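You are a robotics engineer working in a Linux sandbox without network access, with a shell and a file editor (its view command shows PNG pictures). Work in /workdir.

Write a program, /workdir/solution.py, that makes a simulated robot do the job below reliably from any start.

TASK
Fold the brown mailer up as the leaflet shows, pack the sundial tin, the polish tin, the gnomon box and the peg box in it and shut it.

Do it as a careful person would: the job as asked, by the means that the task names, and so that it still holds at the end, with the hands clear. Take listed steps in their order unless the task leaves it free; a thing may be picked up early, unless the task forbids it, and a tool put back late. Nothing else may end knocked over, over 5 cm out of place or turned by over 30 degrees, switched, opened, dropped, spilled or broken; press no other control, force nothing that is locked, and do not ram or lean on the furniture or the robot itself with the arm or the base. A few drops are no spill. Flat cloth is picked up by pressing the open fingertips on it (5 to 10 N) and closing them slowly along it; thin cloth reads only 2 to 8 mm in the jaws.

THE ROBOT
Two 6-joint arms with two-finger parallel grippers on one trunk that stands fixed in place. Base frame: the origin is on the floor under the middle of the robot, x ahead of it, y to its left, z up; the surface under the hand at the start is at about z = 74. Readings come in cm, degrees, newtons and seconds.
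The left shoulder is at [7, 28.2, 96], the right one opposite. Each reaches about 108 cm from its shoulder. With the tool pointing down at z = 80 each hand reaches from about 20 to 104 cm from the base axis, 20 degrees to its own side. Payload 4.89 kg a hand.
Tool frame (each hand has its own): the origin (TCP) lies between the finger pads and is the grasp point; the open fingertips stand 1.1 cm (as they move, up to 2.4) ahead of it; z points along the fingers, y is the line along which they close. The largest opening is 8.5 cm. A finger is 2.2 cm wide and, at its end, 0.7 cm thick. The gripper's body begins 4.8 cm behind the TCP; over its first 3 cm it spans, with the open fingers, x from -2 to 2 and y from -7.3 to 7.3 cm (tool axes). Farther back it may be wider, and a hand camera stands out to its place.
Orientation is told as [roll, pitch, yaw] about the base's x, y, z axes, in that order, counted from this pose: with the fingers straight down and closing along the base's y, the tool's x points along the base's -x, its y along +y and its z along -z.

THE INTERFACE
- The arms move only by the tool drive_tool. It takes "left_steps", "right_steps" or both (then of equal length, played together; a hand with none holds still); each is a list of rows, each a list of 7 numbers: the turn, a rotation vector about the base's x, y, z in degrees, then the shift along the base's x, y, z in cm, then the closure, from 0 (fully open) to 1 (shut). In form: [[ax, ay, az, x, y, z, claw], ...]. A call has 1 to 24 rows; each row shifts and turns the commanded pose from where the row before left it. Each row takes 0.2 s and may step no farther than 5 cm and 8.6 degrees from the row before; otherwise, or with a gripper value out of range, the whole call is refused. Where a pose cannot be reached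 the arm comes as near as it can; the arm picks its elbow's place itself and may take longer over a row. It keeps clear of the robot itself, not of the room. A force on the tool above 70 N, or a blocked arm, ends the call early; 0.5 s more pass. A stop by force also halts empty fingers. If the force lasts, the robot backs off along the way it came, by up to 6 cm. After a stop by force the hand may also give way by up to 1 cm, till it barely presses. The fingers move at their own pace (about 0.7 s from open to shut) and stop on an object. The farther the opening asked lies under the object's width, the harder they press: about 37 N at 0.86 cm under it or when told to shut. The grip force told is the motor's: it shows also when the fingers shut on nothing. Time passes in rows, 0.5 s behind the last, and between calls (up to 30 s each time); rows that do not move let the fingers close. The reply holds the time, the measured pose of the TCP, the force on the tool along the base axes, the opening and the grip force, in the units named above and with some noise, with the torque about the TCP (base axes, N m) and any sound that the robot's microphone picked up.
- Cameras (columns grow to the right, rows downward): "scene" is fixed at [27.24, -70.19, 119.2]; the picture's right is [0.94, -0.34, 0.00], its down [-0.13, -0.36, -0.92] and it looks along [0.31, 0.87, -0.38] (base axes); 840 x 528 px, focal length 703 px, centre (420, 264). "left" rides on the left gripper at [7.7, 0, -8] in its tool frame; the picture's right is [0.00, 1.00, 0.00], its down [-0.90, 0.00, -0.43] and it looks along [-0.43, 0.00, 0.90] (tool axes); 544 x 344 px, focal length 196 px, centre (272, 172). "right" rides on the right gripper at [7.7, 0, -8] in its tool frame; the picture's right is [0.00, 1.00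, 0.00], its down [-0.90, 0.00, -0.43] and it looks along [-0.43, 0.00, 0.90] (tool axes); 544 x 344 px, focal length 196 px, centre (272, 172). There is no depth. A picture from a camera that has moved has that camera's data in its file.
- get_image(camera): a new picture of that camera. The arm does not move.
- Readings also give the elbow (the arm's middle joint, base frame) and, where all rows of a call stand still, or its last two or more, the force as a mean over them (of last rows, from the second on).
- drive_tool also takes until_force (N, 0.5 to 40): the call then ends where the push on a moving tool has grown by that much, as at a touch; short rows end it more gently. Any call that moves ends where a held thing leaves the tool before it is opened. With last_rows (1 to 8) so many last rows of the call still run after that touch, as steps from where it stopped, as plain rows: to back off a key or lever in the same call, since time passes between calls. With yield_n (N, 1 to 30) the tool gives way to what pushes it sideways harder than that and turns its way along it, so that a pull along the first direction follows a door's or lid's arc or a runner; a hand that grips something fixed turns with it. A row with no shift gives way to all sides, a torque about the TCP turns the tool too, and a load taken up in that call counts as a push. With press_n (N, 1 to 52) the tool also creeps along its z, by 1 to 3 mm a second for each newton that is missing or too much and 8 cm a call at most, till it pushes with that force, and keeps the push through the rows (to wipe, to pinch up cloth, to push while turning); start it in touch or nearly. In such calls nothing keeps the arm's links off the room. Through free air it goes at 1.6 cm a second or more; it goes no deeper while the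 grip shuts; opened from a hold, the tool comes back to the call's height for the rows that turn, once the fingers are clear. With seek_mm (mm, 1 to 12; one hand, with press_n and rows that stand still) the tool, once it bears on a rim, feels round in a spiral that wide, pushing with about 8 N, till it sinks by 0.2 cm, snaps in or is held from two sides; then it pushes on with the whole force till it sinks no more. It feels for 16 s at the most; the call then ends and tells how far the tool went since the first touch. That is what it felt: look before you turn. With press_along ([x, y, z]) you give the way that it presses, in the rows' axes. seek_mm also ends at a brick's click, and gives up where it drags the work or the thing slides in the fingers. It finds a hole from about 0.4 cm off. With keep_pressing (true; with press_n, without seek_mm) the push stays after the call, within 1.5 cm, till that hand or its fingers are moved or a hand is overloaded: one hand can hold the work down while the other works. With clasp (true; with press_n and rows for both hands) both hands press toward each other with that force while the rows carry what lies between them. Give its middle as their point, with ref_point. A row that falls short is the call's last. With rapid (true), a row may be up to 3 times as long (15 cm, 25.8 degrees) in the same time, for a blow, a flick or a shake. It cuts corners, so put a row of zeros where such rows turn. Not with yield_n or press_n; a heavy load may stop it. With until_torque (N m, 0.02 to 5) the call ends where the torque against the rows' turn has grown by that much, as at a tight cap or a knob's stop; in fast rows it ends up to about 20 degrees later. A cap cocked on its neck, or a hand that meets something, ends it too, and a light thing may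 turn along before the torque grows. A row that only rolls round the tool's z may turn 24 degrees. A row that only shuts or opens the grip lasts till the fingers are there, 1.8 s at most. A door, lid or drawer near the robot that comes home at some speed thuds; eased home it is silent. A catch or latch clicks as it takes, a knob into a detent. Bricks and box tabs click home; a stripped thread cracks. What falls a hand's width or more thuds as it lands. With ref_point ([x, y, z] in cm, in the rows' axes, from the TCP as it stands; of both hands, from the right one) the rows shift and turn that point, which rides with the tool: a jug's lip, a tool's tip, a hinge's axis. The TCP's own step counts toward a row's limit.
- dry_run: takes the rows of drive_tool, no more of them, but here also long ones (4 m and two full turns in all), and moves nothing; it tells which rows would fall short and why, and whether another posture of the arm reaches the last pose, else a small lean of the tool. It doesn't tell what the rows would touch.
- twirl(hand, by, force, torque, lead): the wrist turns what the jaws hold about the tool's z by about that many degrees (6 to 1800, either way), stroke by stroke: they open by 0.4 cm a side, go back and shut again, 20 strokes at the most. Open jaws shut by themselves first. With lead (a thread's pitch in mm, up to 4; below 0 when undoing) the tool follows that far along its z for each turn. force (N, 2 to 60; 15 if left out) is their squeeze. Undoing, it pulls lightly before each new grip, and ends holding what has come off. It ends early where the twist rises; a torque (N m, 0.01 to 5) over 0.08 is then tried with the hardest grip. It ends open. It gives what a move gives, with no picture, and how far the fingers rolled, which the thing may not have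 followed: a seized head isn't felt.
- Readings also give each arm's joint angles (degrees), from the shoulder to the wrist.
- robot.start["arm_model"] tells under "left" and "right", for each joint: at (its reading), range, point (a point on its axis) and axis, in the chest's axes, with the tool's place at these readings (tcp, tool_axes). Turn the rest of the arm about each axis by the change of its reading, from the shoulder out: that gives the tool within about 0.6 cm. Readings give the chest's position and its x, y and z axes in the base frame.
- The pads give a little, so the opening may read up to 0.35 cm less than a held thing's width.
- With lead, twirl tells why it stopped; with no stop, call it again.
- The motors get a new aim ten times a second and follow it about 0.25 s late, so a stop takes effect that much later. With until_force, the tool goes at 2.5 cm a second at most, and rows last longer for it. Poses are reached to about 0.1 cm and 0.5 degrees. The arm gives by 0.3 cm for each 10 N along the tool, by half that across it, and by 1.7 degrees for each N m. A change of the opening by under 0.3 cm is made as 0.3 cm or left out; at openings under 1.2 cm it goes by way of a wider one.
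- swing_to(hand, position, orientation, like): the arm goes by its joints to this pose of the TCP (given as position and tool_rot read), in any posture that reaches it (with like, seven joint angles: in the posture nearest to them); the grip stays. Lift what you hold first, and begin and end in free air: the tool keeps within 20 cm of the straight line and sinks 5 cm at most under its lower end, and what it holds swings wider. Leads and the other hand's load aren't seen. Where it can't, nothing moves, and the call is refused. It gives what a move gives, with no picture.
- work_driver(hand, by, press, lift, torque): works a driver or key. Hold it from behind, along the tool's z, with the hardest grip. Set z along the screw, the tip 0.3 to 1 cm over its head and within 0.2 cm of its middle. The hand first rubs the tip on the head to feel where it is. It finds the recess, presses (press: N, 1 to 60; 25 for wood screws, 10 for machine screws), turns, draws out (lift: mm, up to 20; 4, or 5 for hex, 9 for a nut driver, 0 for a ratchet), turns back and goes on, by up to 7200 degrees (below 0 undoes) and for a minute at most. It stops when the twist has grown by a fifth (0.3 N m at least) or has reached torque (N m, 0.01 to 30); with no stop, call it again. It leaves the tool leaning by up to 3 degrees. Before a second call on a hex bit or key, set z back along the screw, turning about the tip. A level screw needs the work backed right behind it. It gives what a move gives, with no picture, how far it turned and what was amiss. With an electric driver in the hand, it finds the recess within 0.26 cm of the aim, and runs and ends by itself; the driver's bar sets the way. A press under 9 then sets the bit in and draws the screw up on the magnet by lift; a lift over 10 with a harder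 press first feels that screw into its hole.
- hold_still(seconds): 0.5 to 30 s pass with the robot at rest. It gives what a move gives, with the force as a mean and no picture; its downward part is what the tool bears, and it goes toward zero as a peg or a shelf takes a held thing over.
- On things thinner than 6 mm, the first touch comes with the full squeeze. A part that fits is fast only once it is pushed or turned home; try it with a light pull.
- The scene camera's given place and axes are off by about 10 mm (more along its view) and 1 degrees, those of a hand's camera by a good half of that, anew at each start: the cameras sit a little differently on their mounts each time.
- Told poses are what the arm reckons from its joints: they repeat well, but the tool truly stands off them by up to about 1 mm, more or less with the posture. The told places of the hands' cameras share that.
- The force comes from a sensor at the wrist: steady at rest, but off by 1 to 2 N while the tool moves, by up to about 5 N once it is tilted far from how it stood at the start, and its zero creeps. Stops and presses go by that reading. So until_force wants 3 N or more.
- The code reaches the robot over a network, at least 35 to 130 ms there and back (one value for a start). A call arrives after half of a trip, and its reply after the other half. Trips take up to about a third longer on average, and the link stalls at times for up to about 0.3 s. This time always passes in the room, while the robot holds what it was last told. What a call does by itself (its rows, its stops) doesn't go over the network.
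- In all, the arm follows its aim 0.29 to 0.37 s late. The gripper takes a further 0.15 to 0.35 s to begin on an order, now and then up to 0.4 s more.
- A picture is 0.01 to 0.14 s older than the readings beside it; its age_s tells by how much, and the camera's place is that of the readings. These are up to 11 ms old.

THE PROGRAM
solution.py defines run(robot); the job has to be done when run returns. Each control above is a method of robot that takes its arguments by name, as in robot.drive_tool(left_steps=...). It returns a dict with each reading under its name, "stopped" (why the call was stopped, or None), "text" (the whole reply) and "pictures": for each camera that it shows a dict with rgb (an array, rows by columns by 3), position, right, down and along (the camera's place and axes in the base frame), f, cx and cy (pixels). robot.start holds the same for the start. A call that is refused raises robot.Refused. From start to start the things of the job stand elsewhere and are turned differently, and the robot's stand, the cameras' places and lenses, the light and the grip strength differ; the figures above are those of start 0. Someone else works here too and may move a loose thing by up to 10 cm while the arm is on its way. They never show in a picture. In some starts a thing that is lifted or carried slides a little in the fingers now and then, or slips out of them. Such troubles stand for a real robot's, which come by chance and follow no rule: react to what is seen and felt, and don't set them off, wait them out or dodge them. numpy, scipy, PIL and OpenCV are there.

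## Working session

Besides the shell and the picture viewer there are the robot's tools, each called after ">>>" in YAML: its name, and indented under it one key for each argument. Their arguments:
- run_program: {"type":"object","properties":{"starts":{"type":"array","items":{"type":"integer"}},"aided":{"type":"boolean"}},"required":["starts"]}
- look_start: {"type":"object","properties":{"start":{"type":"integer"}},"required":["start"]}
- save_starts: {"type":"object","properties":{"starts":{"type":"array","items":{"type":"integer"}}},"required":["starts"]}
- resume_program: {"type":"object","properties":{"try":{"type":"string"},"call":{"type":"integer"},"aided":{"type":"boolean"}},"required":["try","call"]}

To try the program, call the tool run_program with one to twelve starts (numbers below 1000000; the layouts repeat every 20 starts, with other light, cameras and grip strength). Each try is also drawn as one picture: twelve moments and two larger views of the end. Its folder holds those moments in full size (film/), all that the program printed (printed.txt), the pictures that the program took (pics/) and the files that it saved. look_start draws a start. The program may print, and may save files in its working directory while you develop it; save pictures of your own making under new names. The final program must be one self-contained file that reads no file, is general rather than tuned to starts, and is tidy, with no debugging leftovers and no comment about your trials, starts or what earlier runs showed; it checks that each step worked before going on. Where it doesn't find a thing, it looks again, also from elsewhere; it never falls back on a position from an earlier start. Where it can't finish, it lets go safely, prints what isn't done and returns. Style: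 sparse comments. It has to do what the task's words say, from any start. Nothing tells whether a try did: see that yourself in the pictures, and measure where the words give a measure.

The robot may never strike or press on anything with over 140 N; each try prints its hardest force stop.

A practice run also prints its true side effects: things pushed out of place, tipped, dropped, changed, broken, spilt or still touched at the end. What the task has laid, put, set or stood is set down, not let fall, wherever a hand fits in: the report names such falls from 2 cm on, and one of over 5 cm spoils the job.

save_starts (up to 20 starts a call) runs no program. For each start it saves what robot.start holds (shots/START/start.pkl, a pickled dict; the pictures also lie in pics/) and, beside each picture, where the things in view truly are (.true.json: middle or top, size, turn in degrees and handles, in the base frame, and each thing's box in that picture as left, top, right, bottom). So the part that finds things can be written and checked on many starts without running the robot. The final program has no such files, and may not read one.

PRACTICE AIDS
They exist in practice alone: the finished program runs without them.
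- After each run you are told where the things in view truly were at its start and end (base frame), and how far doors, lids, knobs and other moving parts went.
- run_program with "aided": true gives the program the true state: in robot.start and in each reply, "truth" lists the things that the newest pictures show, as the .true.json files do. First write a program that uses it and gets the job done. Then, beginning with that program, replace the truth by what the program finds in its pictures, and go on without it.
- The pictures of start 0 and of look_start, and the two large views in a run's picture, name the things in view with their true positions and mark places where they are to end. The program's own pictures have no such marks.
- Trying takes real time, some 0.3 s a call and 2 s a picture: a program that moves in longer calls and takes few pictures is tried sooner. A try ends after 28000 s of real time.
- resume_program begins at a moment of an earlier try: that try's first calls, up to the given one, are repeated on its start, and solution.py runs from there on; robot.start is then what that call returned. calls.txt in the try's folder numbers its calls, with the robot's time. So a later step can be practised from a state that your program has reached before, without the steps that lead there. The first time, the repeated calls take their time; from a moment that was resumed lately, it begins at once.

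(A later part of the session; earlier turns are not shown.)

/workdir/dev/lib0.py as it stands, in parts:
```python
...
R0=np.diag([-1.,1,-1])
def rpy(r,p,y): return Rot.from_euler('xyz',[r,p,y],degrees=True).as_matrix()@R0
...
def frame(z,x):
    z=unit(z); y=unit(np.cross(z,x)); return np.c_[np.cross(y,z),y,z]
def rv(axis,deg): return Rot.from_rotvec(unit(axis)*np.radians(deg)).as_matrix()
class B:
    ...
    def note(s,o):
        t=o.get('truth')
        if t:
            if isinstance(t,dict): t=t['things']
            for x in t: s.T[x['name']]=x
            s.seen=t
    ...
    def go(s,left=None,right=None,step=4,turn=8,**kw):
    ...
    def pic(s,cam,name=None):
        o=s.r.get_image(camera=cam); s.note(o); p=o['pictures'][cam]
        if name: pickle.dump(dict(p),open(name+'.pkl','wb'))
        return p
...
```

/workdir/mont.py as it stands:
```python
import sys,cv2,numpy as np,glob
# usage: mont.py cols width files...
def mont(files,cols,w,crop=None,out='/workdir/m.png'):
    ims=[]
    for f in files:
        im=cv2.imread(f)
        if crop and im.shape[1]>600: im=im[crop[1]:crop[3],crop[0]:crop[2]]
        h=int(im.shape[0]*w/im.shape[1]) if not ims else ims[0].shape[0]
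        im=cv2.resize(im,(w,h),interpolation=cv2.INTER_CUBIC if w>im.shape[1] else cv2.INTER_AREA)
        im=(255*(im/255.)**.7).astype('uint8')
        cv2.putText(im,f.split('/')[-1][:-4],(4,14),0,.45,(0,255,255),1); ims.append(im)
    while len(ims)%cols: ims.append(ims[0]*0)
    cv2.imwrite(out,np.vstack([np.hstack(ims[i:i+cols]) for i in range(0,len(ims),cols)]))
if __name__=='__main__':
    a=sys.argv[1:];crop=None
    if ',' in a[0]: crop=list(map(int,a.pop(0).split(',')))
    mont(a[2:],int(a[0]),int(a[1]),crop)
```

View /workdir/m.png

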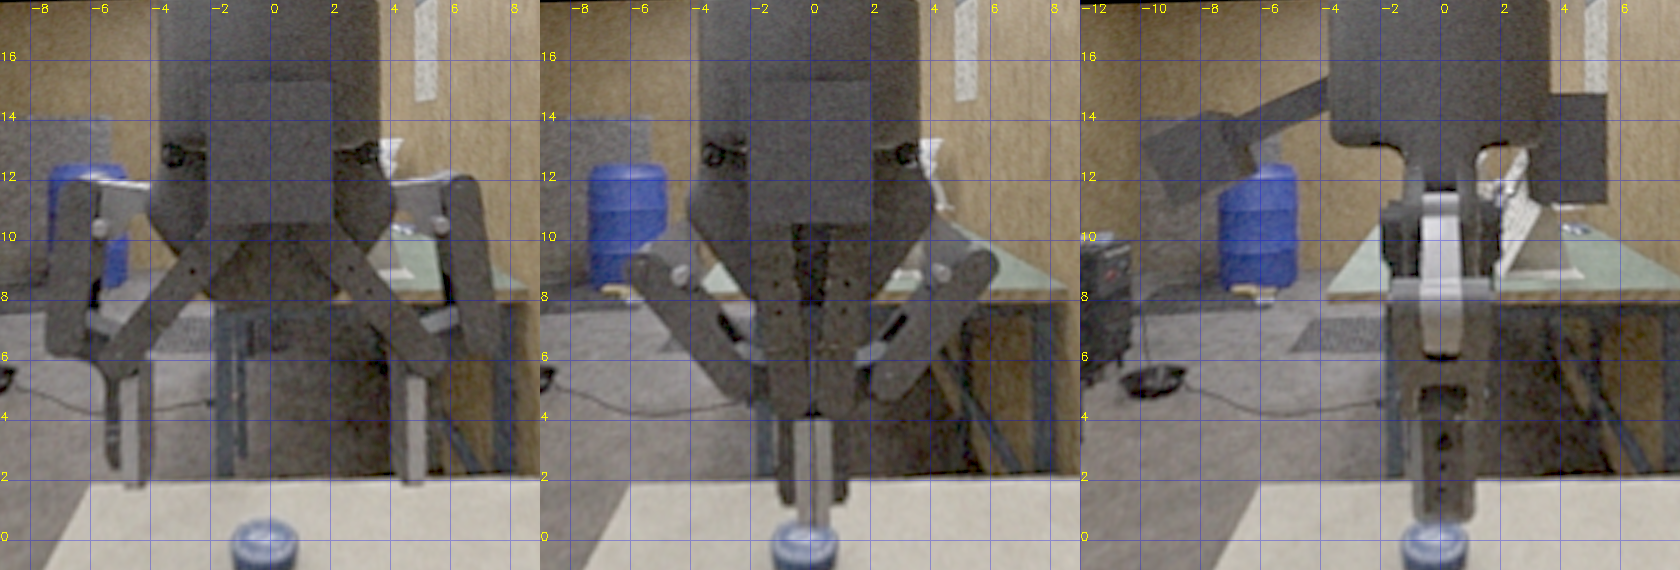

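```bash
cd /workdir/dev; cat >> lib0.py <<'E'
TIP=2.36
class Box:
    def __init__(s,b): s.b=b; s.upd()
    def upd(s):
        T=s.b.T; m=T['brown mailer']; a=np.radians(m['yaw'])
        s.o=np.array([m['centre'][0],m['centre'][1],74.]); s.M=rv([0,0,1],m['yaw'])
    def P(s,tip,z=(0,0,-1),x=(0,-1,0),c=1):
        R=s.M@frame(z,x); return (s.o+s.M@np.array(tip,float)-R[:,2]*TIP,R,c)
    def show(s,tag='',keys=None):
        o=s.b.last; r=''
        for h in('left','right'):
            R=rpy(*o[h+'_tool_rot']); r+=f" | {h[0]} {s.M.T@(o[h+'_position']+R[:,2]*TIP-s.o)} F{np.round(s.M.T@o[h+'_force'],1)} g{o[h+'_finger_gap']}"
        A={''.join(w[0] for w in x['name'][13:].split()):x['now'] for x in s.b.seen if 'now' in x and abs(x['now'])>.5}
        m=[(np.round(s.M.T@(x['centre']-s.o),1),x['yaw'],x['tilt']) for x in s.b.seen if x['name']=='brown mailer']
        snd=[l for l in o['text'].split('\n') if 'sound' in l or 'heard' in l or 'click' in l or 'short' in l]
        print(tag,r,A,*m,*snd)
def cs(a): return np.cos(np.radians(a)),np.sin(np.radians(a))
E
cat > t2.py <<'E'
def run(robot):
    b=B(robot); X=Box(b); P=X.P
    zl=(np.sin(.5),0,-np.cos(.5)); xl=(-1,0,0); xr=(1,0,0)
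    b.go(left=P((-5,3,12),zl,xl),right=P((4,-13,12),x=xr)); X.show()
    b.go(left=P((-5,3,1.5),zl,xl),right=P((4,-13,1),x=xr)); X.show()
    b.go(left=P((-5,3,.3+.53-.3),zl,xl),right=P((4,-13,.08),x=xr),step=.3); X.show()
    for y in np.arange(-12.6,-12.1,.05):
        b.go(right=P((4,y,.08),x=xr)); X.show(f'{y:.2f}')
        if (X.M.T@b.last['right_force'])[1]<-4: break
    r=-y-.65-5.89
    for a in (5,10,20,30,40,50,60):
        c,s=cs(a)
        b.go(right=P((4,-5.89-.65-r*c,.08+r*s-(a>35)*(a-35)*.04),x=xr),step=.3); X.show(a)
    b.pic('scene')
    for y in (-8.5,-7.5,-6.5,-5.5,-6.5,-7.5,-8.5,-9.5,-10.5,-12):
        b.go(right=P((4,y,3.5),x=xr),step=.5); X.show(y)
    b.pic('scene')
    for i in range(2):
        b.last=robot.hold_still(seconds=5); b.note(b.last); X.show('wait')
E
cat lib0.py t2.py > ../solution.py
```

```text
(no output)
```

>>> run_program:
  starts: [18]
  aided: true

```text
start 18: the program ran to its end; ended at 45 s after 34 calls; force stops 0; side effects: order box is still touched; picture: runs/003_start18/film.png
truly, at the start (base frame, cm): brown mailer middle [55.9, -6.7, 74.1], turned -89.0 degrees; sundial tin middle [54.3, -35.0, 74.9], turned -158.0 degrees; brown mailer inside top [56.3, -6.7, 74.3], turned -89.0 degrees; polish tin middle [67.1, -25.7, 74.9], turned 157.0 degrees; gnomon box middle [55.2, 33.8, 74.8], turned 89.0 degrees; peg box middle [59.8, 22.7, 74.8], turned -44.0 degrees; brown mailer right wall top middle [56.1, -22.2, 74.1], turned to 0.0 degrees (shut 90.0, open 0.0); brown mailer right outer wall middle [56.1, -19.0, 74.1], turned to -0.0 degrees (shut 90.0, open 0.0); brown mailer right front ear middle [47.4, -18.4, 74.1], turned to -0.0 degrees (shut 90.0, open 0.0); brown mailer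 right inner wall middle [56.1, -25.4, 74.1], turned to 0.0 degrees (shut 90.0, open 0.0); brown mailer right back ear middle [64.7, -18.2, 74.1], turned to 0.0 degrees (shut 90.0, open 0.0); brown mailer front wall middle [47.1, -6.8, 74.1], turned to 0.0 degrees (shut 90.0, open 0.0); brown mailer left inner wall middle [55.7, 11.9, 74.1], turned to 0.0 degrees (shut 90.0, open 0.0); brown mailer back wall middle [64.7, -6.6, 74.1], turned to -0.0 degrees (shut 90.0, open 0.0); brown mailer left wall top middle [55.7, 8.8, 74.1], turned to 0.0 degrees (shut 90.0, open 0.0); brown mailer left back ear middle [64.4, 5.0, 74.1], turned to 0.0 degrees (shut 90.0, open 0.0)
truly, at the end (base frame, cm): brown mailer middle [55.9, -6.7, 74.1], turned -89.0 degrees; brown mailer inside top [56.3, -6.7, 74.3], turned -89.0 degrees; gnomon box middle [55.2, 33.8, 74.8], turned 89.0 degrees; peg box middle [59.8, 22.7, 74.8], turned -44.0 degrees; brown mailer left outer wall middle [55.8, 5.5, 74.1], turned to 0.0 degrees (shut 90.0, open 0.0); brown mailer front wall middle [47.1, -6.8, 74.2], turned to -0.0 degrees (shut 90.0, open 0.0); brown mailer left back ear middle [64.4, 5.0, 74.2], turned to 0.0 degrees (shut 90.0, open 0.0); brown mailer back wall middle [64.7, -6.6, 74.1], turned to 0.0 degrees (shut 90.0, open 0.0); brown mailer right front ear middle [47.4, -18.4, 74.2], turned to -0.0 degrees (shut 90.0, open 0.0); brown mailer left wall top middle [55.7, 8.8, 74.1], turned to -0.0 degrees (shut 90.0, open 0.0); brown mailer left front ear middle [47.1, 4.8, 74.1], turned to 0.0 degrees (shut 90.0, open 0.0); brown mailer left inner wall middle [55.7, 11.9, 74.1], turned to -0.0 degrees (shut 90.0, open 0.0); brown mailer left lid wing middle [73.4, 3.8, 74.2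], turned to 0.0 degrees (shut 90.0, open 0.0); brown mailer right outer wall middle [56.1, -19.0, 74.1], turned to -0.0 degrees (shut 90.0, open 0.0); brown mailer lid middle [73.4, -6.5, 74.1], turned to -0.0 degrees (shut 90.0, open 0.0); brown mailer right wall top middle [56.1, -22.2, 74.1], turned to 0.0 degrees (shut 90.0, open 0.0)
truly, parts that move: brown mailer right wall top turns from 90 (shut) to 0 (open) degrees: 0 at the start, 0 to 0 on the way, 0 at the end; brown mailer right outer wall turns from 90 (shut) to 0 (open) degrees: -0 at the start, -0 to -0 on the way, -0 at the end; brown mailer right front ear turns from 90 (shut) to 0 (open) degrees: -0 at the start, -0 to -0 on the way, -0 at the end; brown mailer right inner wall turns from 90 (shut) to 0 (open) degrees: 0 at the start, 0 to 0 on the way, 0 at the end; brown mailer right back ear turns from 90 (shut) to 0 (open) degrees: 0 at the start, 0 to 0 on the way, 0 at the end; brown mailer front wall turns from 90 (shut) to 0 (open) degrees: 0 at the start, 0 to 0 on the way, -0 at the end; brown mailer left inner wall turns from 90 (shut) to 0 (open) degrees: 0 at the start, 0 to 0 on the way, -0 at the end; brown mailer back wall turns from 90 (shut) to 0 (open) degrees: -0 at the start, -0 to -0 on the way, 0 at the end
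 0)
10  | l [-5.03  2.94  0.81] F[ 0.8 -2.6  7.3] g0.0 | r [  3.93 -12.     1.07] F[0.  0.2 0. ] g0.0 {} (array([0. , 0. , 0.1]), -89.0, 0)
20  | l [-5.03  2.94  0.81] F[ 0.7 -2.2  7.4] g0.0 | r [  4.05 -11.72   2.  ] F[ 0.2  0.3 -0.3] g0.0 {} (array([0. , 0. , 0.1]), -89.0, 0)
30  | l [-5.03  2.94  0.81] F[ 0.9 -2.3  7.2] g0.0 | r [  4.04 -11.32   2.94] F[ 0.3  0.3 -0.8] g0.0 {} (array([0. , 0. , 0.1]), -89.0, 0)
40  | l [-5.03  2.94  0.81] F[ 1.  -2.2  7.4] g0.0 | r [  4.03 -10.78   3.46] F[-0.5  0.  -0.8] g0.0 {} (array([0. , 0. , 0.1]), -89.0, 0)
50  | l [-5.03  2.94  0.81] F[ 0.7 -2.1  6.9] g0.0 | r [  4.06 -10.1    3.81] F[-0.3  0.1 -0.2] g0.0 {} (array([0. , 0. , 0.1]), -89.0, 0)
60  | l [-5.03  2.95  0.81] F[ 1.  -2.3  6.9] g0.0 | r [ 4.06 -9.28  3.96] F[-0.  -0.2 -0.3] g0.0 {} (array([0. , 0. , 0.1]), -89.0, 0)
-8.5  | l [-5.03  2.95  0.81] F[ 0.6 -2.5  7.3] g0.0 | r [ 4.05 -8.47  3.55] F[ 0.1 -0.1  0. ] g0.0 {} (array([0. , 0. , 0.1]), -89.0, 0)
-7.5  | l [-5.03  2.95  0.81] F[ 0.7 -2.2  7.3] g0.0 | r [ 4.02 -7.55  3.56] F[ 0.1 -0.1 -0.4] g0.0 {} (array([0. , 0. , 0.1]), -89.0, 0)
-6.5  | l [-5.03  2.95  0.81] F[ 1.  -2.2  7.3] g0.0 | r [ 4.02 -6.51  3.51] F[-0.3  0.   0.1] g0.0 {} (array([0. , 0. , 0.1]), -89.0, 0)
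-5.5  | l [-5.03  2.95  0.81] F[ 0.8 -2.5  7.5] g0.0 | r [ 4.05 -5.47  3.49] F[ 0.   0.  -0.4] g0.0 {} (array([0. , 0. , 0.1]), -89.0, 0)
-6.5  | l [-5.03  2.95  0.81] F[ 0.7 -2.5  7.4] g0.0 | r [ 4.   -6.48  3.58] F[-0.4  0.8 -0.2] g0.0 {} (array([0. , 0. , 0.1]), -89.0, 0)
-7.5  | l [-5.03  2.95  0.81] F[ 0.6 -2.3  7. ] g0.0 | r [ 4.   -7.5   3.53] F[ 0.   0.6 -0.3] g0.0 {} (array([0. , 0. , 0.1]), -89.0, 0)
-8.5  | l [-5.03  2.95  0.81] F[ 0.6 -2.3  6.6] g0.0 | r [ 4.07 -8.45  3.57] F[-0.7  0.3 -0.2] g0.0 {} (array([0. , 0. , 0.1]), -89.0, 0)
-9.5  | l [-5.03  2.95  0.81] F[ 0.6 -2.2  7.1] g0.0 | r [ 4.02 -9.5   3.47] F[ 0.3  0.5 -0.4] g0.0 {} (array([0. , 0. , 0.1]), -89.0, 0)
-10.5  | l [-5.03  2.95  0.81] F[ 0.5 -2.   7. ] g0.0 | r [  4.05 -10.48   3.51] F[-0.5  0.9 -0.8] g0.0 {} (array([0. , 0. , 0.1]), -89.0, 0)
-12  | l [-5.03  2.95  0.81] F[ 0.8 -2.   7. ] g0.0 | r [  4.05 -11.95   3.51] F[-0.7 -0.2 -0.5] g0.0 {} (array([0. , 0. , 0.1]), -89.0, 0)
wait  | l [-5.03  2.95  0.81] F[ 0.7 -2.2  7.1] g0.0 | r [  4.06 -11.94   3.51] F[-0.8  0.  -0.5] g0.0 {} (array([0. , 0. , 0.1]), -89.0, 0)
wait  | l [-5.03  2.95  0.81] F[ 0.8 -2.2  7.1] g0.0 | r [  4.06 -11.94   3.51] F[-0.5 -0.4 -0.8] g0.0 {} (array([0. , 0. , 0.1]), -89.0, 0)
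```

```bash
cd /workdir; head -16 runs/003_start18/printed.txt | cut -c1-120; python3 mont.py 1 840 $(ls runs/003_start18/pics/*scene.png | tail -1)
```

```text
  | l [-4.97  2.94 11.97] F[-0.1 -1.4  0.6] g0.0 | r [  4.03 -12.9   12.03] F[-0.5 -0.6 -0.3] g0.0 {} (array([0. , 0. , 
  | l [-5.06  2.95  1.47] F[ 0.7 -0.7  0.3] g0.0 | r [  3.97 -12.95   0.98] F[ 0.2  0.6 -1. ] g0.0 {} (array([0. , 0. , 
  | l [-5.03  2.94  0.81] F[ 0.8 -2.5  7.3] g0.0 | r [  4.01 -12.97   0.09] F[ 0.2  0.2 -0.5] g0.0 {} (array([0. , 0. , 
-12.60  | l [-5.03  2.94  0.81] F[ 0.8 -2.2  7.4] g0.0 | r [  4.   -12.55   0.12] F[-0.3  0.   0.2] g0.0 {} (array([0. ,
-12.55  | l [-5.03  2.94  0.81] F[ 1.  -2.8  7. ] g0.0 | r [  3.95 -12.51   0.1 ] F[-0.5  0.6 -0.2] g0.0 {} (array([0. ,
-12.50  | l [-5.03  2.94  0.81] F[ 0.6 -2.5  7.5] g0.0 | r [  3.94 -12.51   0.11] F[-0.1  0.7 -0.3] g0.0 {} (array([0. ,
-12.45  | l [-5.03  2.94  0.81] F[ 0.9 -2.5  7.2] g0.0 | r [  4.01 -12.38   0.14] F[-0.2  0.7 -0.3] g0.0 {} (array([0. ,
-12.40  | l [-5.03  2.94  0.81] F[ 0.6 -2.4  7.2] g0.0 | r [  4.01 -12.38   0.14] F[-0.2  0.5 -0.3] g0.0 {} (array([0. ,
-12.35  | l [-5.03  2.94  0.81] F[ 0.8 -2.5  7.5] g0.0 | r [  4.01 -12.38   0.15] F[ 0.2  0.3 -0.3] g0.0 {} (array([0. ,
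-12.30  | l [-5.03  2.94  0.81] F[ 0.6 -2.4  7.5] g0.0 | r [  3.97 -12.32   0.16] F[ 0.7 -0.   0.2] g0.0 {} (array([0. ,
-12.25  | l [-5.03  2.94  0.81] F[ 0.7 -2.2  7. ] g0.0 | r [  3.96 -12.23   0.2 ] F[ 0.1 -1.8  3.1] g0.0 {} (array([0. ,
-12.20  | l [-5.03  2.94  0.81] F[ 0.7 -2.1  7.1] g0.0 | r [  3.96 -12.23   0.2 ] F[-0.2 -2.1  3.1] g0.0 {} (array([0. ,
-12.15  | l [-5.03  2.94  0.81] F[ 1.  -2.3  7.1] g0.0 | r [  3.97 -12.17   0.23] F[-0.6 -1.8  3.3] g0.0 {} (array([0. ,
5  | l [-5.03  2.94  0.81] F[ 0.8 -2.3  7.3] g0.0 | r [  4.   -12.1    0.57] F[ 0.4  0.1 -0.8] g0.0 {} (array([0. , 0. ,
10  | l [-5.03  2.94  0.81] F[ 0.8 -2.6  7.3] g0.0 | r [  3.93 -12.     1.07] F[0.  0.2 0. ] g0.0 {} (array([0. , 0. , 0
20  | l [-5.03  2.94  0.81] F[ 0.7 -2.2  7.4] g0.0 | r [  4.05 -11.72   2.  ] F[ 0.2  0.3 -0.3] g0.0 {} (array([0. , 0. 
```

View /workdir/m.png

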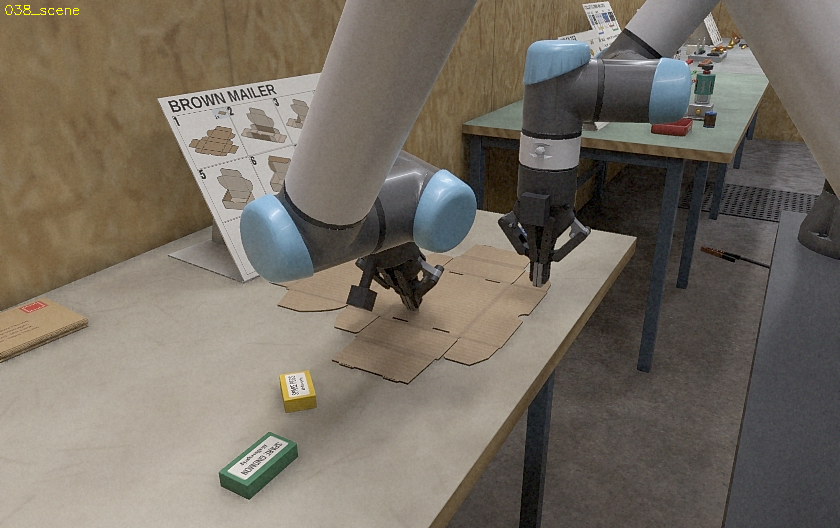

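```bash
cd /workdir/dev; cat > t3.py <<'E'
def run(robot):
    b=B(robot); X=Box(b); P=X.P
    t0=np.array([44,-36,74.])
    b.go(right=(t0+[0,0,15],R0,1))
    for ax,w in((0,.65),(1,1.1)):
        for a in (0,10,20,30,40,48,-20,-40):
            R=rpy(*[a*(ax==0),a*(ax==1),0]); s=abs(np.sin(np.radians(a)))
            b.go(right=(t0+[0,0,2]-R[:,2]*TIP,R,1))
            o=b.go(right=[(t0+[0,0,w*s-.35]-R[:,2]*TIP,R,1)]*3,step=.4)
            Rm=rpy(*o['right_tool_rot']); print(ax,a,(o['right_position']+Rm[:,2]*TIP-t0),round(w*s,2),o['right_force'],o['right_tool_rot'])
            b.go(right=(t0+[0,0,2]-R[:,2]*TIP,R,1))
    b.go(right=(t0+[0,0,15],R0,.6)); b.pic('right')
    b.go(right=(t0+[0,0,15],R0,0)); b.pic('right')
E
cat lib0.py t3.py > ../solution.py
```

```text
(no output)
```

>>> run_program:
  starts: [18]
  aided: true

```text
start 18: the program ran to its end; ended at 73 s after 53 calls; force stops 2, the hardest at 70 N; side effects: none; picture: runs/004_start18/film.png
truly, at the start (base frame, cm): brown mailer middle [55.9, -6.7, 74.1], turned -89.0 degrees; sundial tin middle [54.3, -35.0, 74.9], turned -158.0 degrees; brown mailer inside top [56.3, -6.7, 74.3], turned -89.0 degrees; polish tin middle [67.1, -25.7, 74.9], turned 157.0 degrees; gnomon box middle [55.2, 33.8, 74.8], turned 89.0 degrees; peg box middle [59.8, 22.7, 74.8], turned -44.0 degrees; brown mailer right wall top middle [56.1, -22.2, 74.1], turned to 0.0 degrees (shut 90.0, open 0.0); brown mailer right outer wall middle [56.1, -19.0, 74.1], turned to -0.0 degrees (shut 90.0, open 0.0); brown mailer right front ear middle [47.4, -18.4, 74.1], turned to -0.0 degrees (shut 90.0, open 0.0); brown mailer right inner wall middle [56.1, -25.4, 74.1], turned to 0.0 degrees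 (shut 90.0, open 0.0); brown mailer right back ear middle [64.7, -18.2, 74.1], turned to 0.0 degrees (shut 90.0, open 0.0); brown mailer front wall middle [47.1, -6.8, 74.1], turned to 0.0 degrees (shut 90.0, open 0.0); brown mailer left inner wall middle [55.7, 11.9, 74.1], turned to 0.0 degrees (shut 90.0, open 0.0); brown mailer back wall middle [64.7, -6.6, 74.1], turned to -0.0 degrees (shut 90.0, open 0.0); brown mailer left wall top middle [55.7, 8.8, 74.1], turned to 0.0 degrees (shut 90.0, open 0.0); brown mailer left back ear middle [64.4, 5.0, 74.1], turned to 0.0 degrees (shut 90.0, open 0.0)
truly, at the end (base frame, cm): brown mailer middle [55.9, -6.7, 74.1], turned -89.0 degrees; sundial tin middle [54.3, -35.0, 74.9], turned -158.0 degrees; brown mailer inside top [56.3, -6.7, 74.3], turned -89.0 degrees; polish tin middle [67.1, -25.7, 74.9], turned 157.0 degrees; gnomon box middle [55.2, 33.8, 74.8], turned 89.0 degrees; peg box middle [59.8, 22.7, 74.8], turned -44.0 degrees; brown mailer right inner wall middle [56.1, -25.4, 74.1], turned to 0.0 degrees (shut 90.0, open 0.0); brown mailer right front ear middle [47.4, -18.4, 74.1], turned to -0.0 degrees (shut 90.0, open 0.0); brown mailer right wall top middle [56.1, -22.2, 74.1], turned to 0.0 degrees (shut 90.0, open 0.0); brown mailer right outer wall middle [56.1, -19.0, 74.1], turned to -0.0 degrees (shut 90.0, open 0.0); brown mailer right back ear middle [64.7, -18.2, 74.1], turned to 0.0 degrees (shut 90.0, open 0.0); brown mailer front wall middle [47.1, -6.8, 74.1], turned to 0.0 degrees (shut 90.0, open 0.0); brown mailer left inner wall middle [55.7, 11.9, 74.1], turned to 0.0 degrees (shut 90.0, open 0.0); brown mailer left wall top middle [55.7, 8.8, 74.1], turned to 0.0 degrees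 (shut 90.0, open 0.0); brown mailer left back ear middle [64.4, 5.0, 74.1], turned to 0.0 degrees (shut 90.0, open 0.0); brown mailer left outer wall middle [55.7, 5.5, 74.1], turned to -0.0 degrees (shut 90.0, open 0.0)
truly, parts that move: brown mailer right wall top turns from 90 (shut) to 0 (open) degrees: 0 at the start, 0 to 0 on the way, 0 at the end; brown mailer right outer wall turns from 90 (shut) to 0 (open) degrees: -0 at the start, -0 to -0 on the way, -0 at the end; brown mailer right front ear turns from 90 (shut) to 0 (open) degrees: -0 at the start, -0 to -0 on the way, -0 at the end; brown mailer right inner wall turns from 90 (shut) to 0 (open) degrees: 0 at the start, 0 to 0 on the way, 0 at the end; brown mailer right back ear turns from 90 (shut) to 0 (open) degrees: 0 at the start, 0 to 0 on the way, 0 at the end; brown mailer front wall turns from 90 (shut) to 0 (open) degrees: 0 at the start, 0 to 0 on the way, 0 at the end; brown mailer left inner wall turns from 90 (shut) to 0 (open) degrees: 0 at the start, 0 to 0 on the way, 0 at the end; brown mailer back wall turns from 90 (shut) to 0 (open) degrees: -0 at the start, -0 to -0 on the way, -0 at the end
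STOP stopped in row 8 (right hand): the force on the tool passed its limit at 70 N (the readings are from after the stop); the commanded pose is now the measured one
0 0 [-0.03  0.04 -0.01] 0.0 [0.1, 0.7, 1.9] [0.0, 0.1, 0.0]
0 10 [ 0.03 -0.02  0.05] 0.11 [-1.6, 0.8, 9.9] [9.9, -0.1, 0.0]
0 20 [ 0.08 -0.01  0.14] 0.22 [-1.9, 1.3, 8.6] [20.2, -0.1, -0.1]
0 30 [ 0.08 -0.09  0.23] 0.32 [-2.2, 1.1, 7.9] [30.0, -0.1, -0.1]
0 40 [ 0.09 -0.04  0.28] 0.42 [-2.2, 2.5, 10.2] [40.0, 0.0, -0.1]
0 48 [ 0.02 -0.06  0.41] 0.48 [-3.4, 3.6, 10.6] [48.2, 0.1, -0.2]
0 -20 [ 0.08 -0.05  0.09] 0.22 [0.5, 0.7, 5.9] [-20.1, -0.1, -0.1]
0 -40 [ 0.05 -0.08  0.27] 0.42 [1.4, -0.5, 4.5] [-40.2, 0.1, -0.2]
STOP stopped in row 8 (right hand): the force on the tool passed its limit at 70 N (the readings are from after the stop); the commanded pose is now the measured one
1 0 [ 0.09 -0.08 -0.02] 0.0 [0.1, 0.8, -0.3] [0.0, 0.0, -0.1]
1 10 [-0.01 -0.01  0.17] 0.19 [-2.1, 0.7, 7.6] [-0.1, 9.9, -0.2]
1 20 [-0.01  0.01  0.36] 0.38 [-1.3, 1.3, 10.3] [-0.2, 20.0, -0.2]
1 30 [0.06 0.04 0.54] 0.55 [-2.0, 1.7, 10.8] [-0.1, 29.8, -0.1]
1 40 [0.02 0.03 0.69] 0.71 [-1.6, 2.8, 10.6] [0.0, 40.2, -0.1]
1 48 [ 0.05 -0.01  0.79] 0.82 [-1.3, 2.3, 11.5] [-0.4, 48.2, -0.4]
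1 -20 [ 0.02 -0.01  0.36] 0.38 [-0.8, 0.5, 8.7] [0.0, -20.0, -0.3]
1 -40 [ 0.1  -0.02  0.46] 0.71 [0.2, 0.2, 2.9] [0.0, -24.3, -0.3]
```

```bash
cd /workdir/dev; sed -i "s/m=\[(np.round(s.M.T@(x\['centre'\]-s.o),1),x\['yaw'\],x\['tilt'\])/m=[(*np.round(s.M.T@(x['centre']-s.o),1).tolist(),x['yaw'],x['tilt'])/" lib0.py; cat > t2.py <<'E'
def run(robot):
    b=B(robot); X=Box(b); P=X.P
    zl=(np.sin(.5),0,-np.cos(.5)); xl=(-1,0,0); xr=(0,-1,0)
    b.go(left=P((-5,3,12),zl,xl),right=P((4,-13.3,12),x=xr)); X.show()
    b.go(left=P((-5,3,1.5),zl,xl),right=P((4,-13.3,1),x=xr)); X.show()
    b.go(left=P((-5,3,.3+.53-.3),zl,xl),right=P((4,-13.3,.08),x=xr),step=.15); X.show()
    for y in np.arange(-12.9,-12.4,.05):
        b.go(right=P((4,y,.08),x=xr)); X.show(f'{y:.2f}')
        if (X.M.T@b.last['right_force'])[1]<-4: break
    r=-y-1.1-5.89
    for a in (5,10,20,30,40,50,60):
        c,s=cs(a)
        b.go(right=P((4,-5.89-1.1-r*c,.08+r*s-(a>35)*(a-35)*.04),x=xr),step=.3); X.show(a)
    b.pic('scene')
    for y in (-9,-8,-7,-6,-7,-8,-9,-10,-11,-13):
        b.go(right=P((4,y,3.5),x=xr),step=.5); X.show(y)
    b.pic('scene')
    for i in range(2):
        b.last=robot.hold_still(seconds=5); b.note(b.last); X.show('wait')
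E
cat lib0.py t2.py > ../solution.py
```

```text
(no output)
```

>>> run_program:
  starts: [18]
  aided: true

```text
start 18: the program ran to its end; ended at 46 s after 34 calls; force stops 0; side effects: order box is still touched; picture: runs/005_start18/film.png
truly, at the start (base frame, cm): brown mailer middle [55.9, -6.7, 74.1], turned -89.0 degrees; sundial tin middle [54.3, -35.0, 74.9], turned -158.0 degrees; brown mailer inside top [56.3, -6.7, 74.3], turned -89.0 degrees; polish tin middle [67.1, -25.7, 74.9], turned 157.0 degrees; gnomon box middle [55.2, 33.8, 74.8], turned 89.0 degrees; peg box middle [59.8, 22.7, 74.8], turned -44.0 degrees; brown mailer right wall top middle [56.1, -22.2, 74.1], turned to 0.0 degrees (shut 90.0, open 0.0); brown mailer right outer wall middle [56.1, -19.0, 74.1], turned to -0.0 degrees (shut 90.0, open 0.0); brown mailer right front ear middle [47.4, -18.4, 74.1], turned to -0.0 degrees (shut 90.0, open 0.0); brown mailer right inner wall middle [56.1, -25.4, 74.1], turned to 0.0 degrees (shut 90.0, open 0.0); brown mailer right back ear middle [64.7, -18.2, 74.1], turned to 0.0 degrees (shut 90.0, open 0.0); brown mailer front wall middle [47.1, -6.8, 74.1], turned to 0.0 degrees (shut 90.0, open 0.0); brown mailer left inner wall middle [55.7, 11.9, 74.1], turned to 0.0 degrees (shut 90.0, open 0.0); brown mailer back wall middle [64.7, -6.6, 74.1], turned to -0.0 degrees (shut 90.0, open 0.0); brown mailer left wall top middle [55.7, 8.8, 74.1], turned to 0.0 degrees (shut 90.0, open 0.0); brown mailer left back ear middle [64.4, 5.0, 74.1], turned to 0.0 degrees (shut 90.0, open 0.0)
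truly, at the end (base frame, cm): brown mailer middle [56.2, -6.8, 74.1], turned -88.0 degrees; sundial tin middle [54.3, -35.0, 74.9], turned -158.0 degrees; brown mailer inside top [56.6, -6.8, 74.3], turned -88.0 degrees; gnomon box middle [55.2, 33.8, 74.8], turned 89.0 degrees; peg box middle [59.8, 22.7, 74.8], turned -44.0 degrees; brown mailer left outer wall middle [55.7, 5.5, 74.2], turned to 0.0 degrees (shut 90.0, open 0.0); brown mailer front wall middle [47.4, -7.1, 74.2], turned to 0.3 degrees (shut 90.0, open 0.0); brown mailer left back ear middle [64.4, 5.1, 74.2], turned to 0.0 degrees (shut 90.0, open 0.0); brown mailer back wall middle [65.0, -6.5, 74.1], turned to -0.0 degrees (shut 90.0, open 0.0); brown mailer left wall top middle [55.6, 8.7, 74.2], turned to -0.0 degrees (shut 90.0, open 0.0); brown mailer right front ear middle [47.9, -18.7, 74.2], turned to 0.0 degrees (shut 90.0, open 0.0); brown mailer left front ear middle [47.1, 4.5, 74.2], turned to 0.0 degrees (shut 90.0, open 0.0); brown mailer left inner wall middle [55.5, 11.9, 74.2], turned to -0.0 degrees (shut 90.0, open 0.0); brown mailer left lid wing middle [73.4, 4.2, 74.2], turned to 0.0 degrees (shut 90.0, open 0.0); brown mailer lid middle [73.6, -6.2, 74.2], turned to 0.0 degrees (shut 90.0, open 0.0); brown mailer right outer wall middle [56.6, -19.0, 74.1], turned to -0.0 degrees (shut 90.0, open 0.0)
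truly, parts that move: brown mailer right wall top turns from 90 (shut) to 0 (open) degrees: 0 at the start, 0 to 0 on the way, -0 at the end; brown mailer right outer wall turns from 90 (shut) to 0 (open) degrees: -0 at the start, -0 to -0 on the way, -0 at the end; brown mailer right front ear turns from 90 (shut) to 0 (open) degrees: -0 at the start, -0 to -0 on the way, 0 at the end; brown mailer right inner wall turns from 90 (shut) to 0 (open) degrees: 0 at the start, 0 to 0 on the way, 0 at the end; brown mailer right back ear turns from 90 (shut) to 0 (open) degrees: 0 at the start, 0 to 0 on the way, 0 at the end; brown mailer front wall turns from 90 (shut) to 0 (open) degrees: 0 at the start, 0 to 0.3 on the way, 0.3 at the end; brown mailer left inner wall turns from 90 (shut) to 0 (open) degrees: 0 at the start, 0 to 0 on the way, -0 at the end; brown mailer back wall turns from 90 (shut) to 0 (open) degrees: -0 at the start, -0 to -0 on the way, -0 at the end
[ 0.3 -2.6 -0.1] g0.0 {} (0.1, 0.2, 0.1, -88.0, 0)
5  | l [-5.02  3.11  0.81] F[ 0.9 -0.3  6.7] g0.0 | r [  3.99 -12.47   0.64] F[ 0.4  0.4 -0.7] g0.0 {} (0.1, 0.3, 0.1, -88.0, 0)
10  | l [-5.02  3.11  0.81] F[ 0.9 -0.2  6.5] g0.0 | r [  3.94 -12.39   1.07] F[ 0.5  0.1 -0.9] g0.0 {} (0.1, 0.3, 0.1, -88.0, 0)
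20  | l [-5.02  3.11  0.81] F[ 0.6 -0.2  6.3] g0.0 | r [  3.94 -12.18   1.96] F[ 0.2  0.2 -0.5] g0.0 {} (0.1, 0.3, 0.1, -88.0, 0)
30  | l [-5.02  3.11  0.81] F[0.8 0.1 6.1] g0.0 | r [  3.98 -11.76   2.92] F[ 0.7  0.7 -0.7] g0.0 {} (0.1, 0.3, 0.1, -88.0, 0)
40  | l [-5.02  3.1   0.81] F[ 0.7 -0.3  6.5] g0.0 | r [  4.02 -11.2    3.43] F[-0.6 -0.1 -1.2] g0.0 {} (0.1, 0.3, 0.1, -88.0, 0)
50  | l [-5.02  3.1   0.81] F[ 0.5 -0.5  6.7] g0.0 | r [  4.01 -10.56   3.75] F[-0.2  0.1 -0.2] g0.0 {} (0.1, 0.3, 0.1, -88.0, 0)
60  | l [-5.02  3.1   0.81] F[ 0.8 -0.6  6.8] g0.0 | r [ 4.03 -9.77  3.87] F[ 0.2  0.2 -0.6] g0.0 {} (0.1, 0.3, 0.1, -88.0, 0)
-9  | l [-5.02  3.1   0.81] F[ 0.7 -0.3  6.6] g0.0 | r [ 3.99 -9.04  3.57] F[-0.7 -0.4  0.3] g0.0 {} (0.1, 0.3, 0.1, -88.0, 0)
-8  | l [-5.02  3.1   0.81] F[ 0.6 -0.8  7. ] g0.0 | r [ 4.02 -8.07  3.59] F[-0.5 -0.3 -0.9] g0.0 {} (0.1, 0.3, 0.1, -88.0, 0)
-7  | l [-5.02  3.1   0.81] F[ 0.6 -0.7  6.7] g0.0 | r [ 4.05 -7.05  3.57] F[ 0.   0.1 -0.3] g0.0 {} (0.1, 0.3, 0.1, -88.0, 0)
-6  | l [-5.01  3.1   0.81] F[ 0.5 -0.3  6.4] g0.0 | r [ 4.   -6.07  3.52] F[-0.4  0.  -0.3] g0.0 {} (0.1, 0.3, 0.1, -88.0, 0)
-7  | l [-5.02  3.1   0.81] F[ 0.7 -0.1  6. ] g0.0 | r [ 4.04 -7.05  3.54] F[-0.7  0.6 -0.3] g0.0 {} (0.1, 0.3, 0.1, -88.0, 0)
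-8  | l [-5.01  3.1   0.81] F[ 0.7 -0.2  6.1] g0.0 | r [ 4.   -8.03  3.56] F[-0.9  0.8 -0.5] g0.0 {} (0.1, 0.3, 0.1, -88.0, 0)
-9  | l [-5.01  3.1   0.81] F[ 0.6 -0.4  6.4] g0.0 | r [ 4.02 -9.    3.57] F[-0.4  0.7 -0.6] g0.0 {} (0.1, 0.3, 0.1, -88.0, 0)
-10  | l [-5.01  3.1   0.81] F[ 0.6 -0.2  6.6] g0.0 | r [  3.97 -10.03   3.54] F[-0.4  0.4 -0.3] g0.0 {} (0.1, 0.3, 0.1, -88.0, 0)
-11  | l [-5.01  3.1   0.81] F[ 0.6 -0.   6. ] g0.0 | r [  4.05 -11.03   3.58] F[-0.1  0.8 -0.4] g0.0 {} (0.1, 0.3, 0.1, -88.0, 0)
-13  | l [-5.01  3.1   0.81] F[ 0.9 -0.2  6.6] g0.0 | r [  3.98 -13.05   3.61] F[-0.4  0.7 -1. ] g0.0 {} (0.1, 0.3, 0.1, -88.0, 0)
wait  | l [-5.01  3.1   0.81] F[ 0.6 -0.3  6.4] g0.0 | r [  4.   -13.06   3.6 ] F[-0.4  0.7 -0.8] g0.0 {} (0.1, 0.3, 0.1, -88.0, 0)
wait  | l [-5.01  3.1   0.81] F[ 0.8 -0.3  6.5] g0.0 | r [  4.   -13.06   3.6 ] F[-0.7  1.1 -1. ] g0.0 {} (0.1, 0.3, 0.1, -88.0, 0)
```

```bash
cd /workdir; head -14 runs/005_start18/printed.txt | cut -c1-150
```

```text
  | l [-4.99  2.94 11.94] F[ 0.1 -1.7  0.7] g0.0 | r [  4.04 -13.3   12.04] F[-0.6 -0.9 -0.1] g0.0 {} (0.0, 0.0, 0.1, -89.0, 0)
  | l [-4.99  2.99  1.44] F[ 0.7 -0.8  0.4] g0.0 | r [  3.99 -13.3    0.97] F[ 0.2  0.6 -1. ] g0.0 {} (0.0, 0.0, 0.1, -89.0, 0)
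  | l [-5.    3.    0.81] F[ 0.6 -2.7  7.1] g0.0 | r [  4.02 -13.35   0.13] F[ 0.5  0.1 -0.5] g0.0 {} (0.0, 0.0, 0.1, -89.0, 0)
-12.90  | l [-5.    3.    0.81] F[ 0.5 -3.2  7.6] g0.0 | r [  3.98 -12.85   0.18] F[ 0.1  0.2 -0.1] g0.0 {} (0.0, 0.0, 0.1, -89.0, 0)
-12.85  | l [-5.    3.    0.81] F[ 0.6 -2.8  7.1] g0.0 | r [  3.99 -12.86   0.17] F[ 0.5  0.4 -0.1] g0.0 {} (0.0, 0.0, 0.1, -89.0, 0)
-12.80  | l [-5.    3.    0.81] F[ 1.  -2.7  7.3] g0.0 | r [  3.99 -12.86   0.17] F[ 0.4  0.4 -0.6] g0.0 {} (0.0, 0.0, 0.1, -89.0, 0)
-12.75  | l [-5.01  3.02  0.81] F[ 0.5 -2.1  7.1] g0.0 | r [  3.97 -12.83   0.07] F[ 0.3 -0.5  0.2] g0.0 {} (0.0, 0.0, 0.1, -89.0, 0)
-12.70  | l [-5.02  3.06  0.81] F[ 0.3 -1.5  7. ] g0.0 | r [  3.99 -12.74   0.13] F[-0.  -0.9  0.5] g0.0 {} (0.0, 0.1, 0.1, -89.0, 0)
-12.65  | l [-5.02  3.06  0.81] F[ 0.5 -1.4  6.7] g0.0 | r [  3.99 -12.74   0.13] F[-0.3 -1.   0.3] g0.0 {} (0.0, 0.1, 0.1, -89.0, 0)
-12.60  | l [-5.02  3.07  0.81] F[ 0.6 -1.   6.7] g0.0 | r [  3.95 -12.71   0.13] F[-0.  -1.3 -0.6] g0.0 {} (0.0, 0.1, 0.1, -89.0, 0)
-12.55  | l [-5.02  3.09  0.81] F[ 0.5 -0.5  6.6] g0.0 | r [  3.98 -12.64   0.11] F[ 0.3 -2.2 -0.2] g0.0 {} (0.1, 0.2, 0.1, -88.0, 0)
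-12.50  | l [-5.02  3.09  0.81] F[ 0.9 -0.6  6.5] g0.0 | r [  3.98 -12.64   0.11] F[ 0.1 -2.  -0.2] g0.0 {} (0.1, 0.2, 0.1, -88.0, 0)
-12.45  | l [-5.01  3.1   0.81] F[ 0.6 -0.3  6.6] g0.0 | r [  3.98 -12.57   0.12] F[ 0.3 -2.6 -0.1] g0.0 {} (0.1, 0.2, 0.1, -88.0, 0)
5  | l [-5.02  3.11  0.81] F[ 0.9 -0.3  6.7] g0.0 | r [  3.99 -12.47   0.64] F[ 0.4  0.4 -0.7] g0.0 {} (0.1, 0.3, 0.1, -88.0, 0)
```

```bash
cd /workdir/dev; cat > t2.py <<'E'
def run(robot):
    b=B(robot); X=Box(b); P=X.P
    zl=(np.sin(.5),0,-np.cos(.5)); xl=(-1,0,0); xr=(0,-1,0); x0=-4
    b.go(left=P((x0+1,3,12),zl,xl),right=P((x0,-13.3,12),x=xr))
    b.go(left=P((x0+1,3,1.5),zl,xl),right=P((x0,-13.3,1),x=xr))
    b.go(left=P((x0+1,3,.3+.53-.7),zl,xl),right=P((x0,-13.3,.05),x=xr),step=.15); X.show()
    for y in np.arange(-12.7,-12.1,.1):
        b.go(right=P((x0,y,.05),x=xr)); X.show(f'{y:.2f}')
        if (X.M.T@b.last['right_force'])[1]<-5: break
    r=-y-1.1-5.89
    for a in (2,5,10,20,30,40,50,60):
        c,s=cs(a)
        b.go(right=P((x0,-5.89-1.1-r*c,.05+r*s-(a>35)*(a-35)*.04),x=xr),step=.3); X.show(a)
    for y in (-9,-8,-7,-6,-7,-8,-9,-10,-11,-13):
        b.go(right=P((x0,y,3.5),x=xr),step=.5); X.show(y)
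    b.pic('scene')
    for i in range(2):
        b.last=robot.hold_still(seconds=5); b.note(b.last); X.show('wait')
E
cat >> lib0.py <<'E'
import builtins
def print(*a,**k):
    with open('log.txt','a') as f: builtins.print(*a,**k,file=f)
E
cat lib0.py t2.py > ../solution.py; cat > /workdir/L <<'E'
#!/bin/bash
ls -d /workdir/runs/* | tail -1
E
chmod +x /workdir/L
```

```text
(no output)
```

>>> run_program:
  starts: [18]
  aided: true

```text
start 18: the program ran to its end; ended at 43 s after 28 calls; force stops 0; side effects: order box is still touched; picture: runs/006_start18/film.png
truly, at the start (base frame, cm): brown mailer middle [55.9, -6.7, 74.1], turned -89.0 degrees; sundial tin middle [54.3, -35.0, 74.9], turned -158.0 degrees; brown mailer inside top [56.3, -6.7, 74.3], turned -89.0 degrees; polish tin middle [67.1, -25.7, 74.9], turned 157.0 degrees; gnomon box middle [55.2, 33.8, 74.8], turned 89.0 degrees; peg box middle [59.8, 22.7, 74.8], turned -44.0 degrees; brown mailer right wall top middle [56.1, -22.2, 74.1], turned to 0.0 degrees (shut 90.0, open 0.0); brown mailer right outer wall middle [56.1, -19.0, 74.1], turned to -0.0 degrees (shut 90.0, open 0.0); brown mailer right front ear middle [47.4, -18.4, 74.1], turned to -0.0 degrees (shut 90.0, open 0.0); brown mailer right inner wall middle [56.1, -25.4, 74.1], turned to 0.0 degrees (shut 90.0, open 0.0); brown mailer right back ear middle [64.7, -18.2, 74.1], turned to 0.0 degrees (shut 90.0, open 0.0); brown mailer front wall middle [47.1, -6.8, 74.1], turned to 0.0 degrees (shut 90.0, open 0.0); brown mailer left inner wall middle [55.7, 11.9, 74.1], turned to 0.0 degrees (shut 90.0, open 0.0); brown mailer back wall middle [64.7, -6.6, 74.1], turned to -0.0 degrees (shut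 90.0, open 0.0); brown mailer left wall top middle [55.7, 8.8, 74.1], turned to 0.0 degrees (shut 90.0, open 0.0); brown mailer left back ear middle [64.4, 5.0, 74.1], turned to 0.0 degrees (shut 90.0, open 0.0)
truly, at the end (base frame, cm): brown mailer middle [56.1, -6.7, 74.1], turned -89.0 degrees; brown mailer inside top [56.5, -6.7, 74.3], turned -89.0 degrees; gnomon box middle [55.2, 33.8, 74.8], turned 89.0 degrees; peg box middle [59.8, 22.7, 74.8], turned -44.0 degrees; brown mailer back wall middle [64.9, -6.6, 74.1], turned to -0.0 degrees (shut 90.0, open 0.0); brown mailer front wall middle [47.4, -6.8, 74.2], turned to 0.7 degrees (shut 90.0, open 0.0); brown mailer left outer wall middle [56.0, 5.5, 74.2], turned to 0.0 degrees (shut 90.0, open 0.0); brown mailer left back ear middle [64.7, 5.0, 74.2], turned to 0.0 degrees (shut 90.0, open 0.0); brown mailer left front ear middle [47.3, 4.8, 74.2], turned to 0.0 degrees (shut 90.0, open 0.0); brown mailer left wall top middle [55.9, 8.8, 74.2], turned to -0.0 degrees (shut 90.0, open 0.0); brown mailer left inner wall middle [55.9, 12.0, 74.2], turned to -0.0 degrees (shut 90.0, open 0.0); brown mailer lid middle [73.6, -6.5, 74.2], turned to 0.0 degrees (shut 90.0, open 0.0); brown mailer left lid wing middle [73.6, 3.8, 74.2], turned to 0.0 degrees (shut 90.0, open 0.0); brown mailer right outer wall middle [56.3, -19.0, 74.2], turned to 0.0 degrees (shut 90.0, open 0.0); brown mailer right back ear middle [64.9, -18.2, 74.2], turned to 0.0 degrees (shut 90.0, open 0.0); brown mailer right front ear middle [47.6, -18.4, 74.2], turned to 0.0 degrees (shut 90.0, open 0.0)
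truly, parts that move: brown mailer right wall top turns from 90 (shut) to 0 (open) degrees: 0 at the start, 0 to 0 on the way, 0 at the end; brown mailer right outer wall turns from 90 (shut) to 0 (open) degrees: -0 at the start, -0 to -0 on the way, 0 at the end; brown mailer right front ear turns from 90 (shut) to 0 (open) degrees: -0 at the start, -0 to -0 on the way, 0 at the end; brown mailer right inner wall turns from 90 (shut) to 0 (open) degrees: 0 at the start, 0 to 0 on the way, 0 at the end; brown mailer right back ear turns from 90 (shut) to 0 (open) degrees: 0 at the start, 0 to 0 on the way, 0 at the end; brown mailer front wall turns from 90 (shut) to 0 (open) degrees: 0 at the start, 0 to 3.6 on the way, 0.7 at the end; brown mailer left inner wall turns from 90 (shut) to 0 (open) degrees: 0 at the start, 0 to 0 on the way, -0 at the end; brown mailer back wall turns from 90 (shut) to 0 (open) degrees: -0 at the start, -0 to -0 on the way, -0 at the end
```

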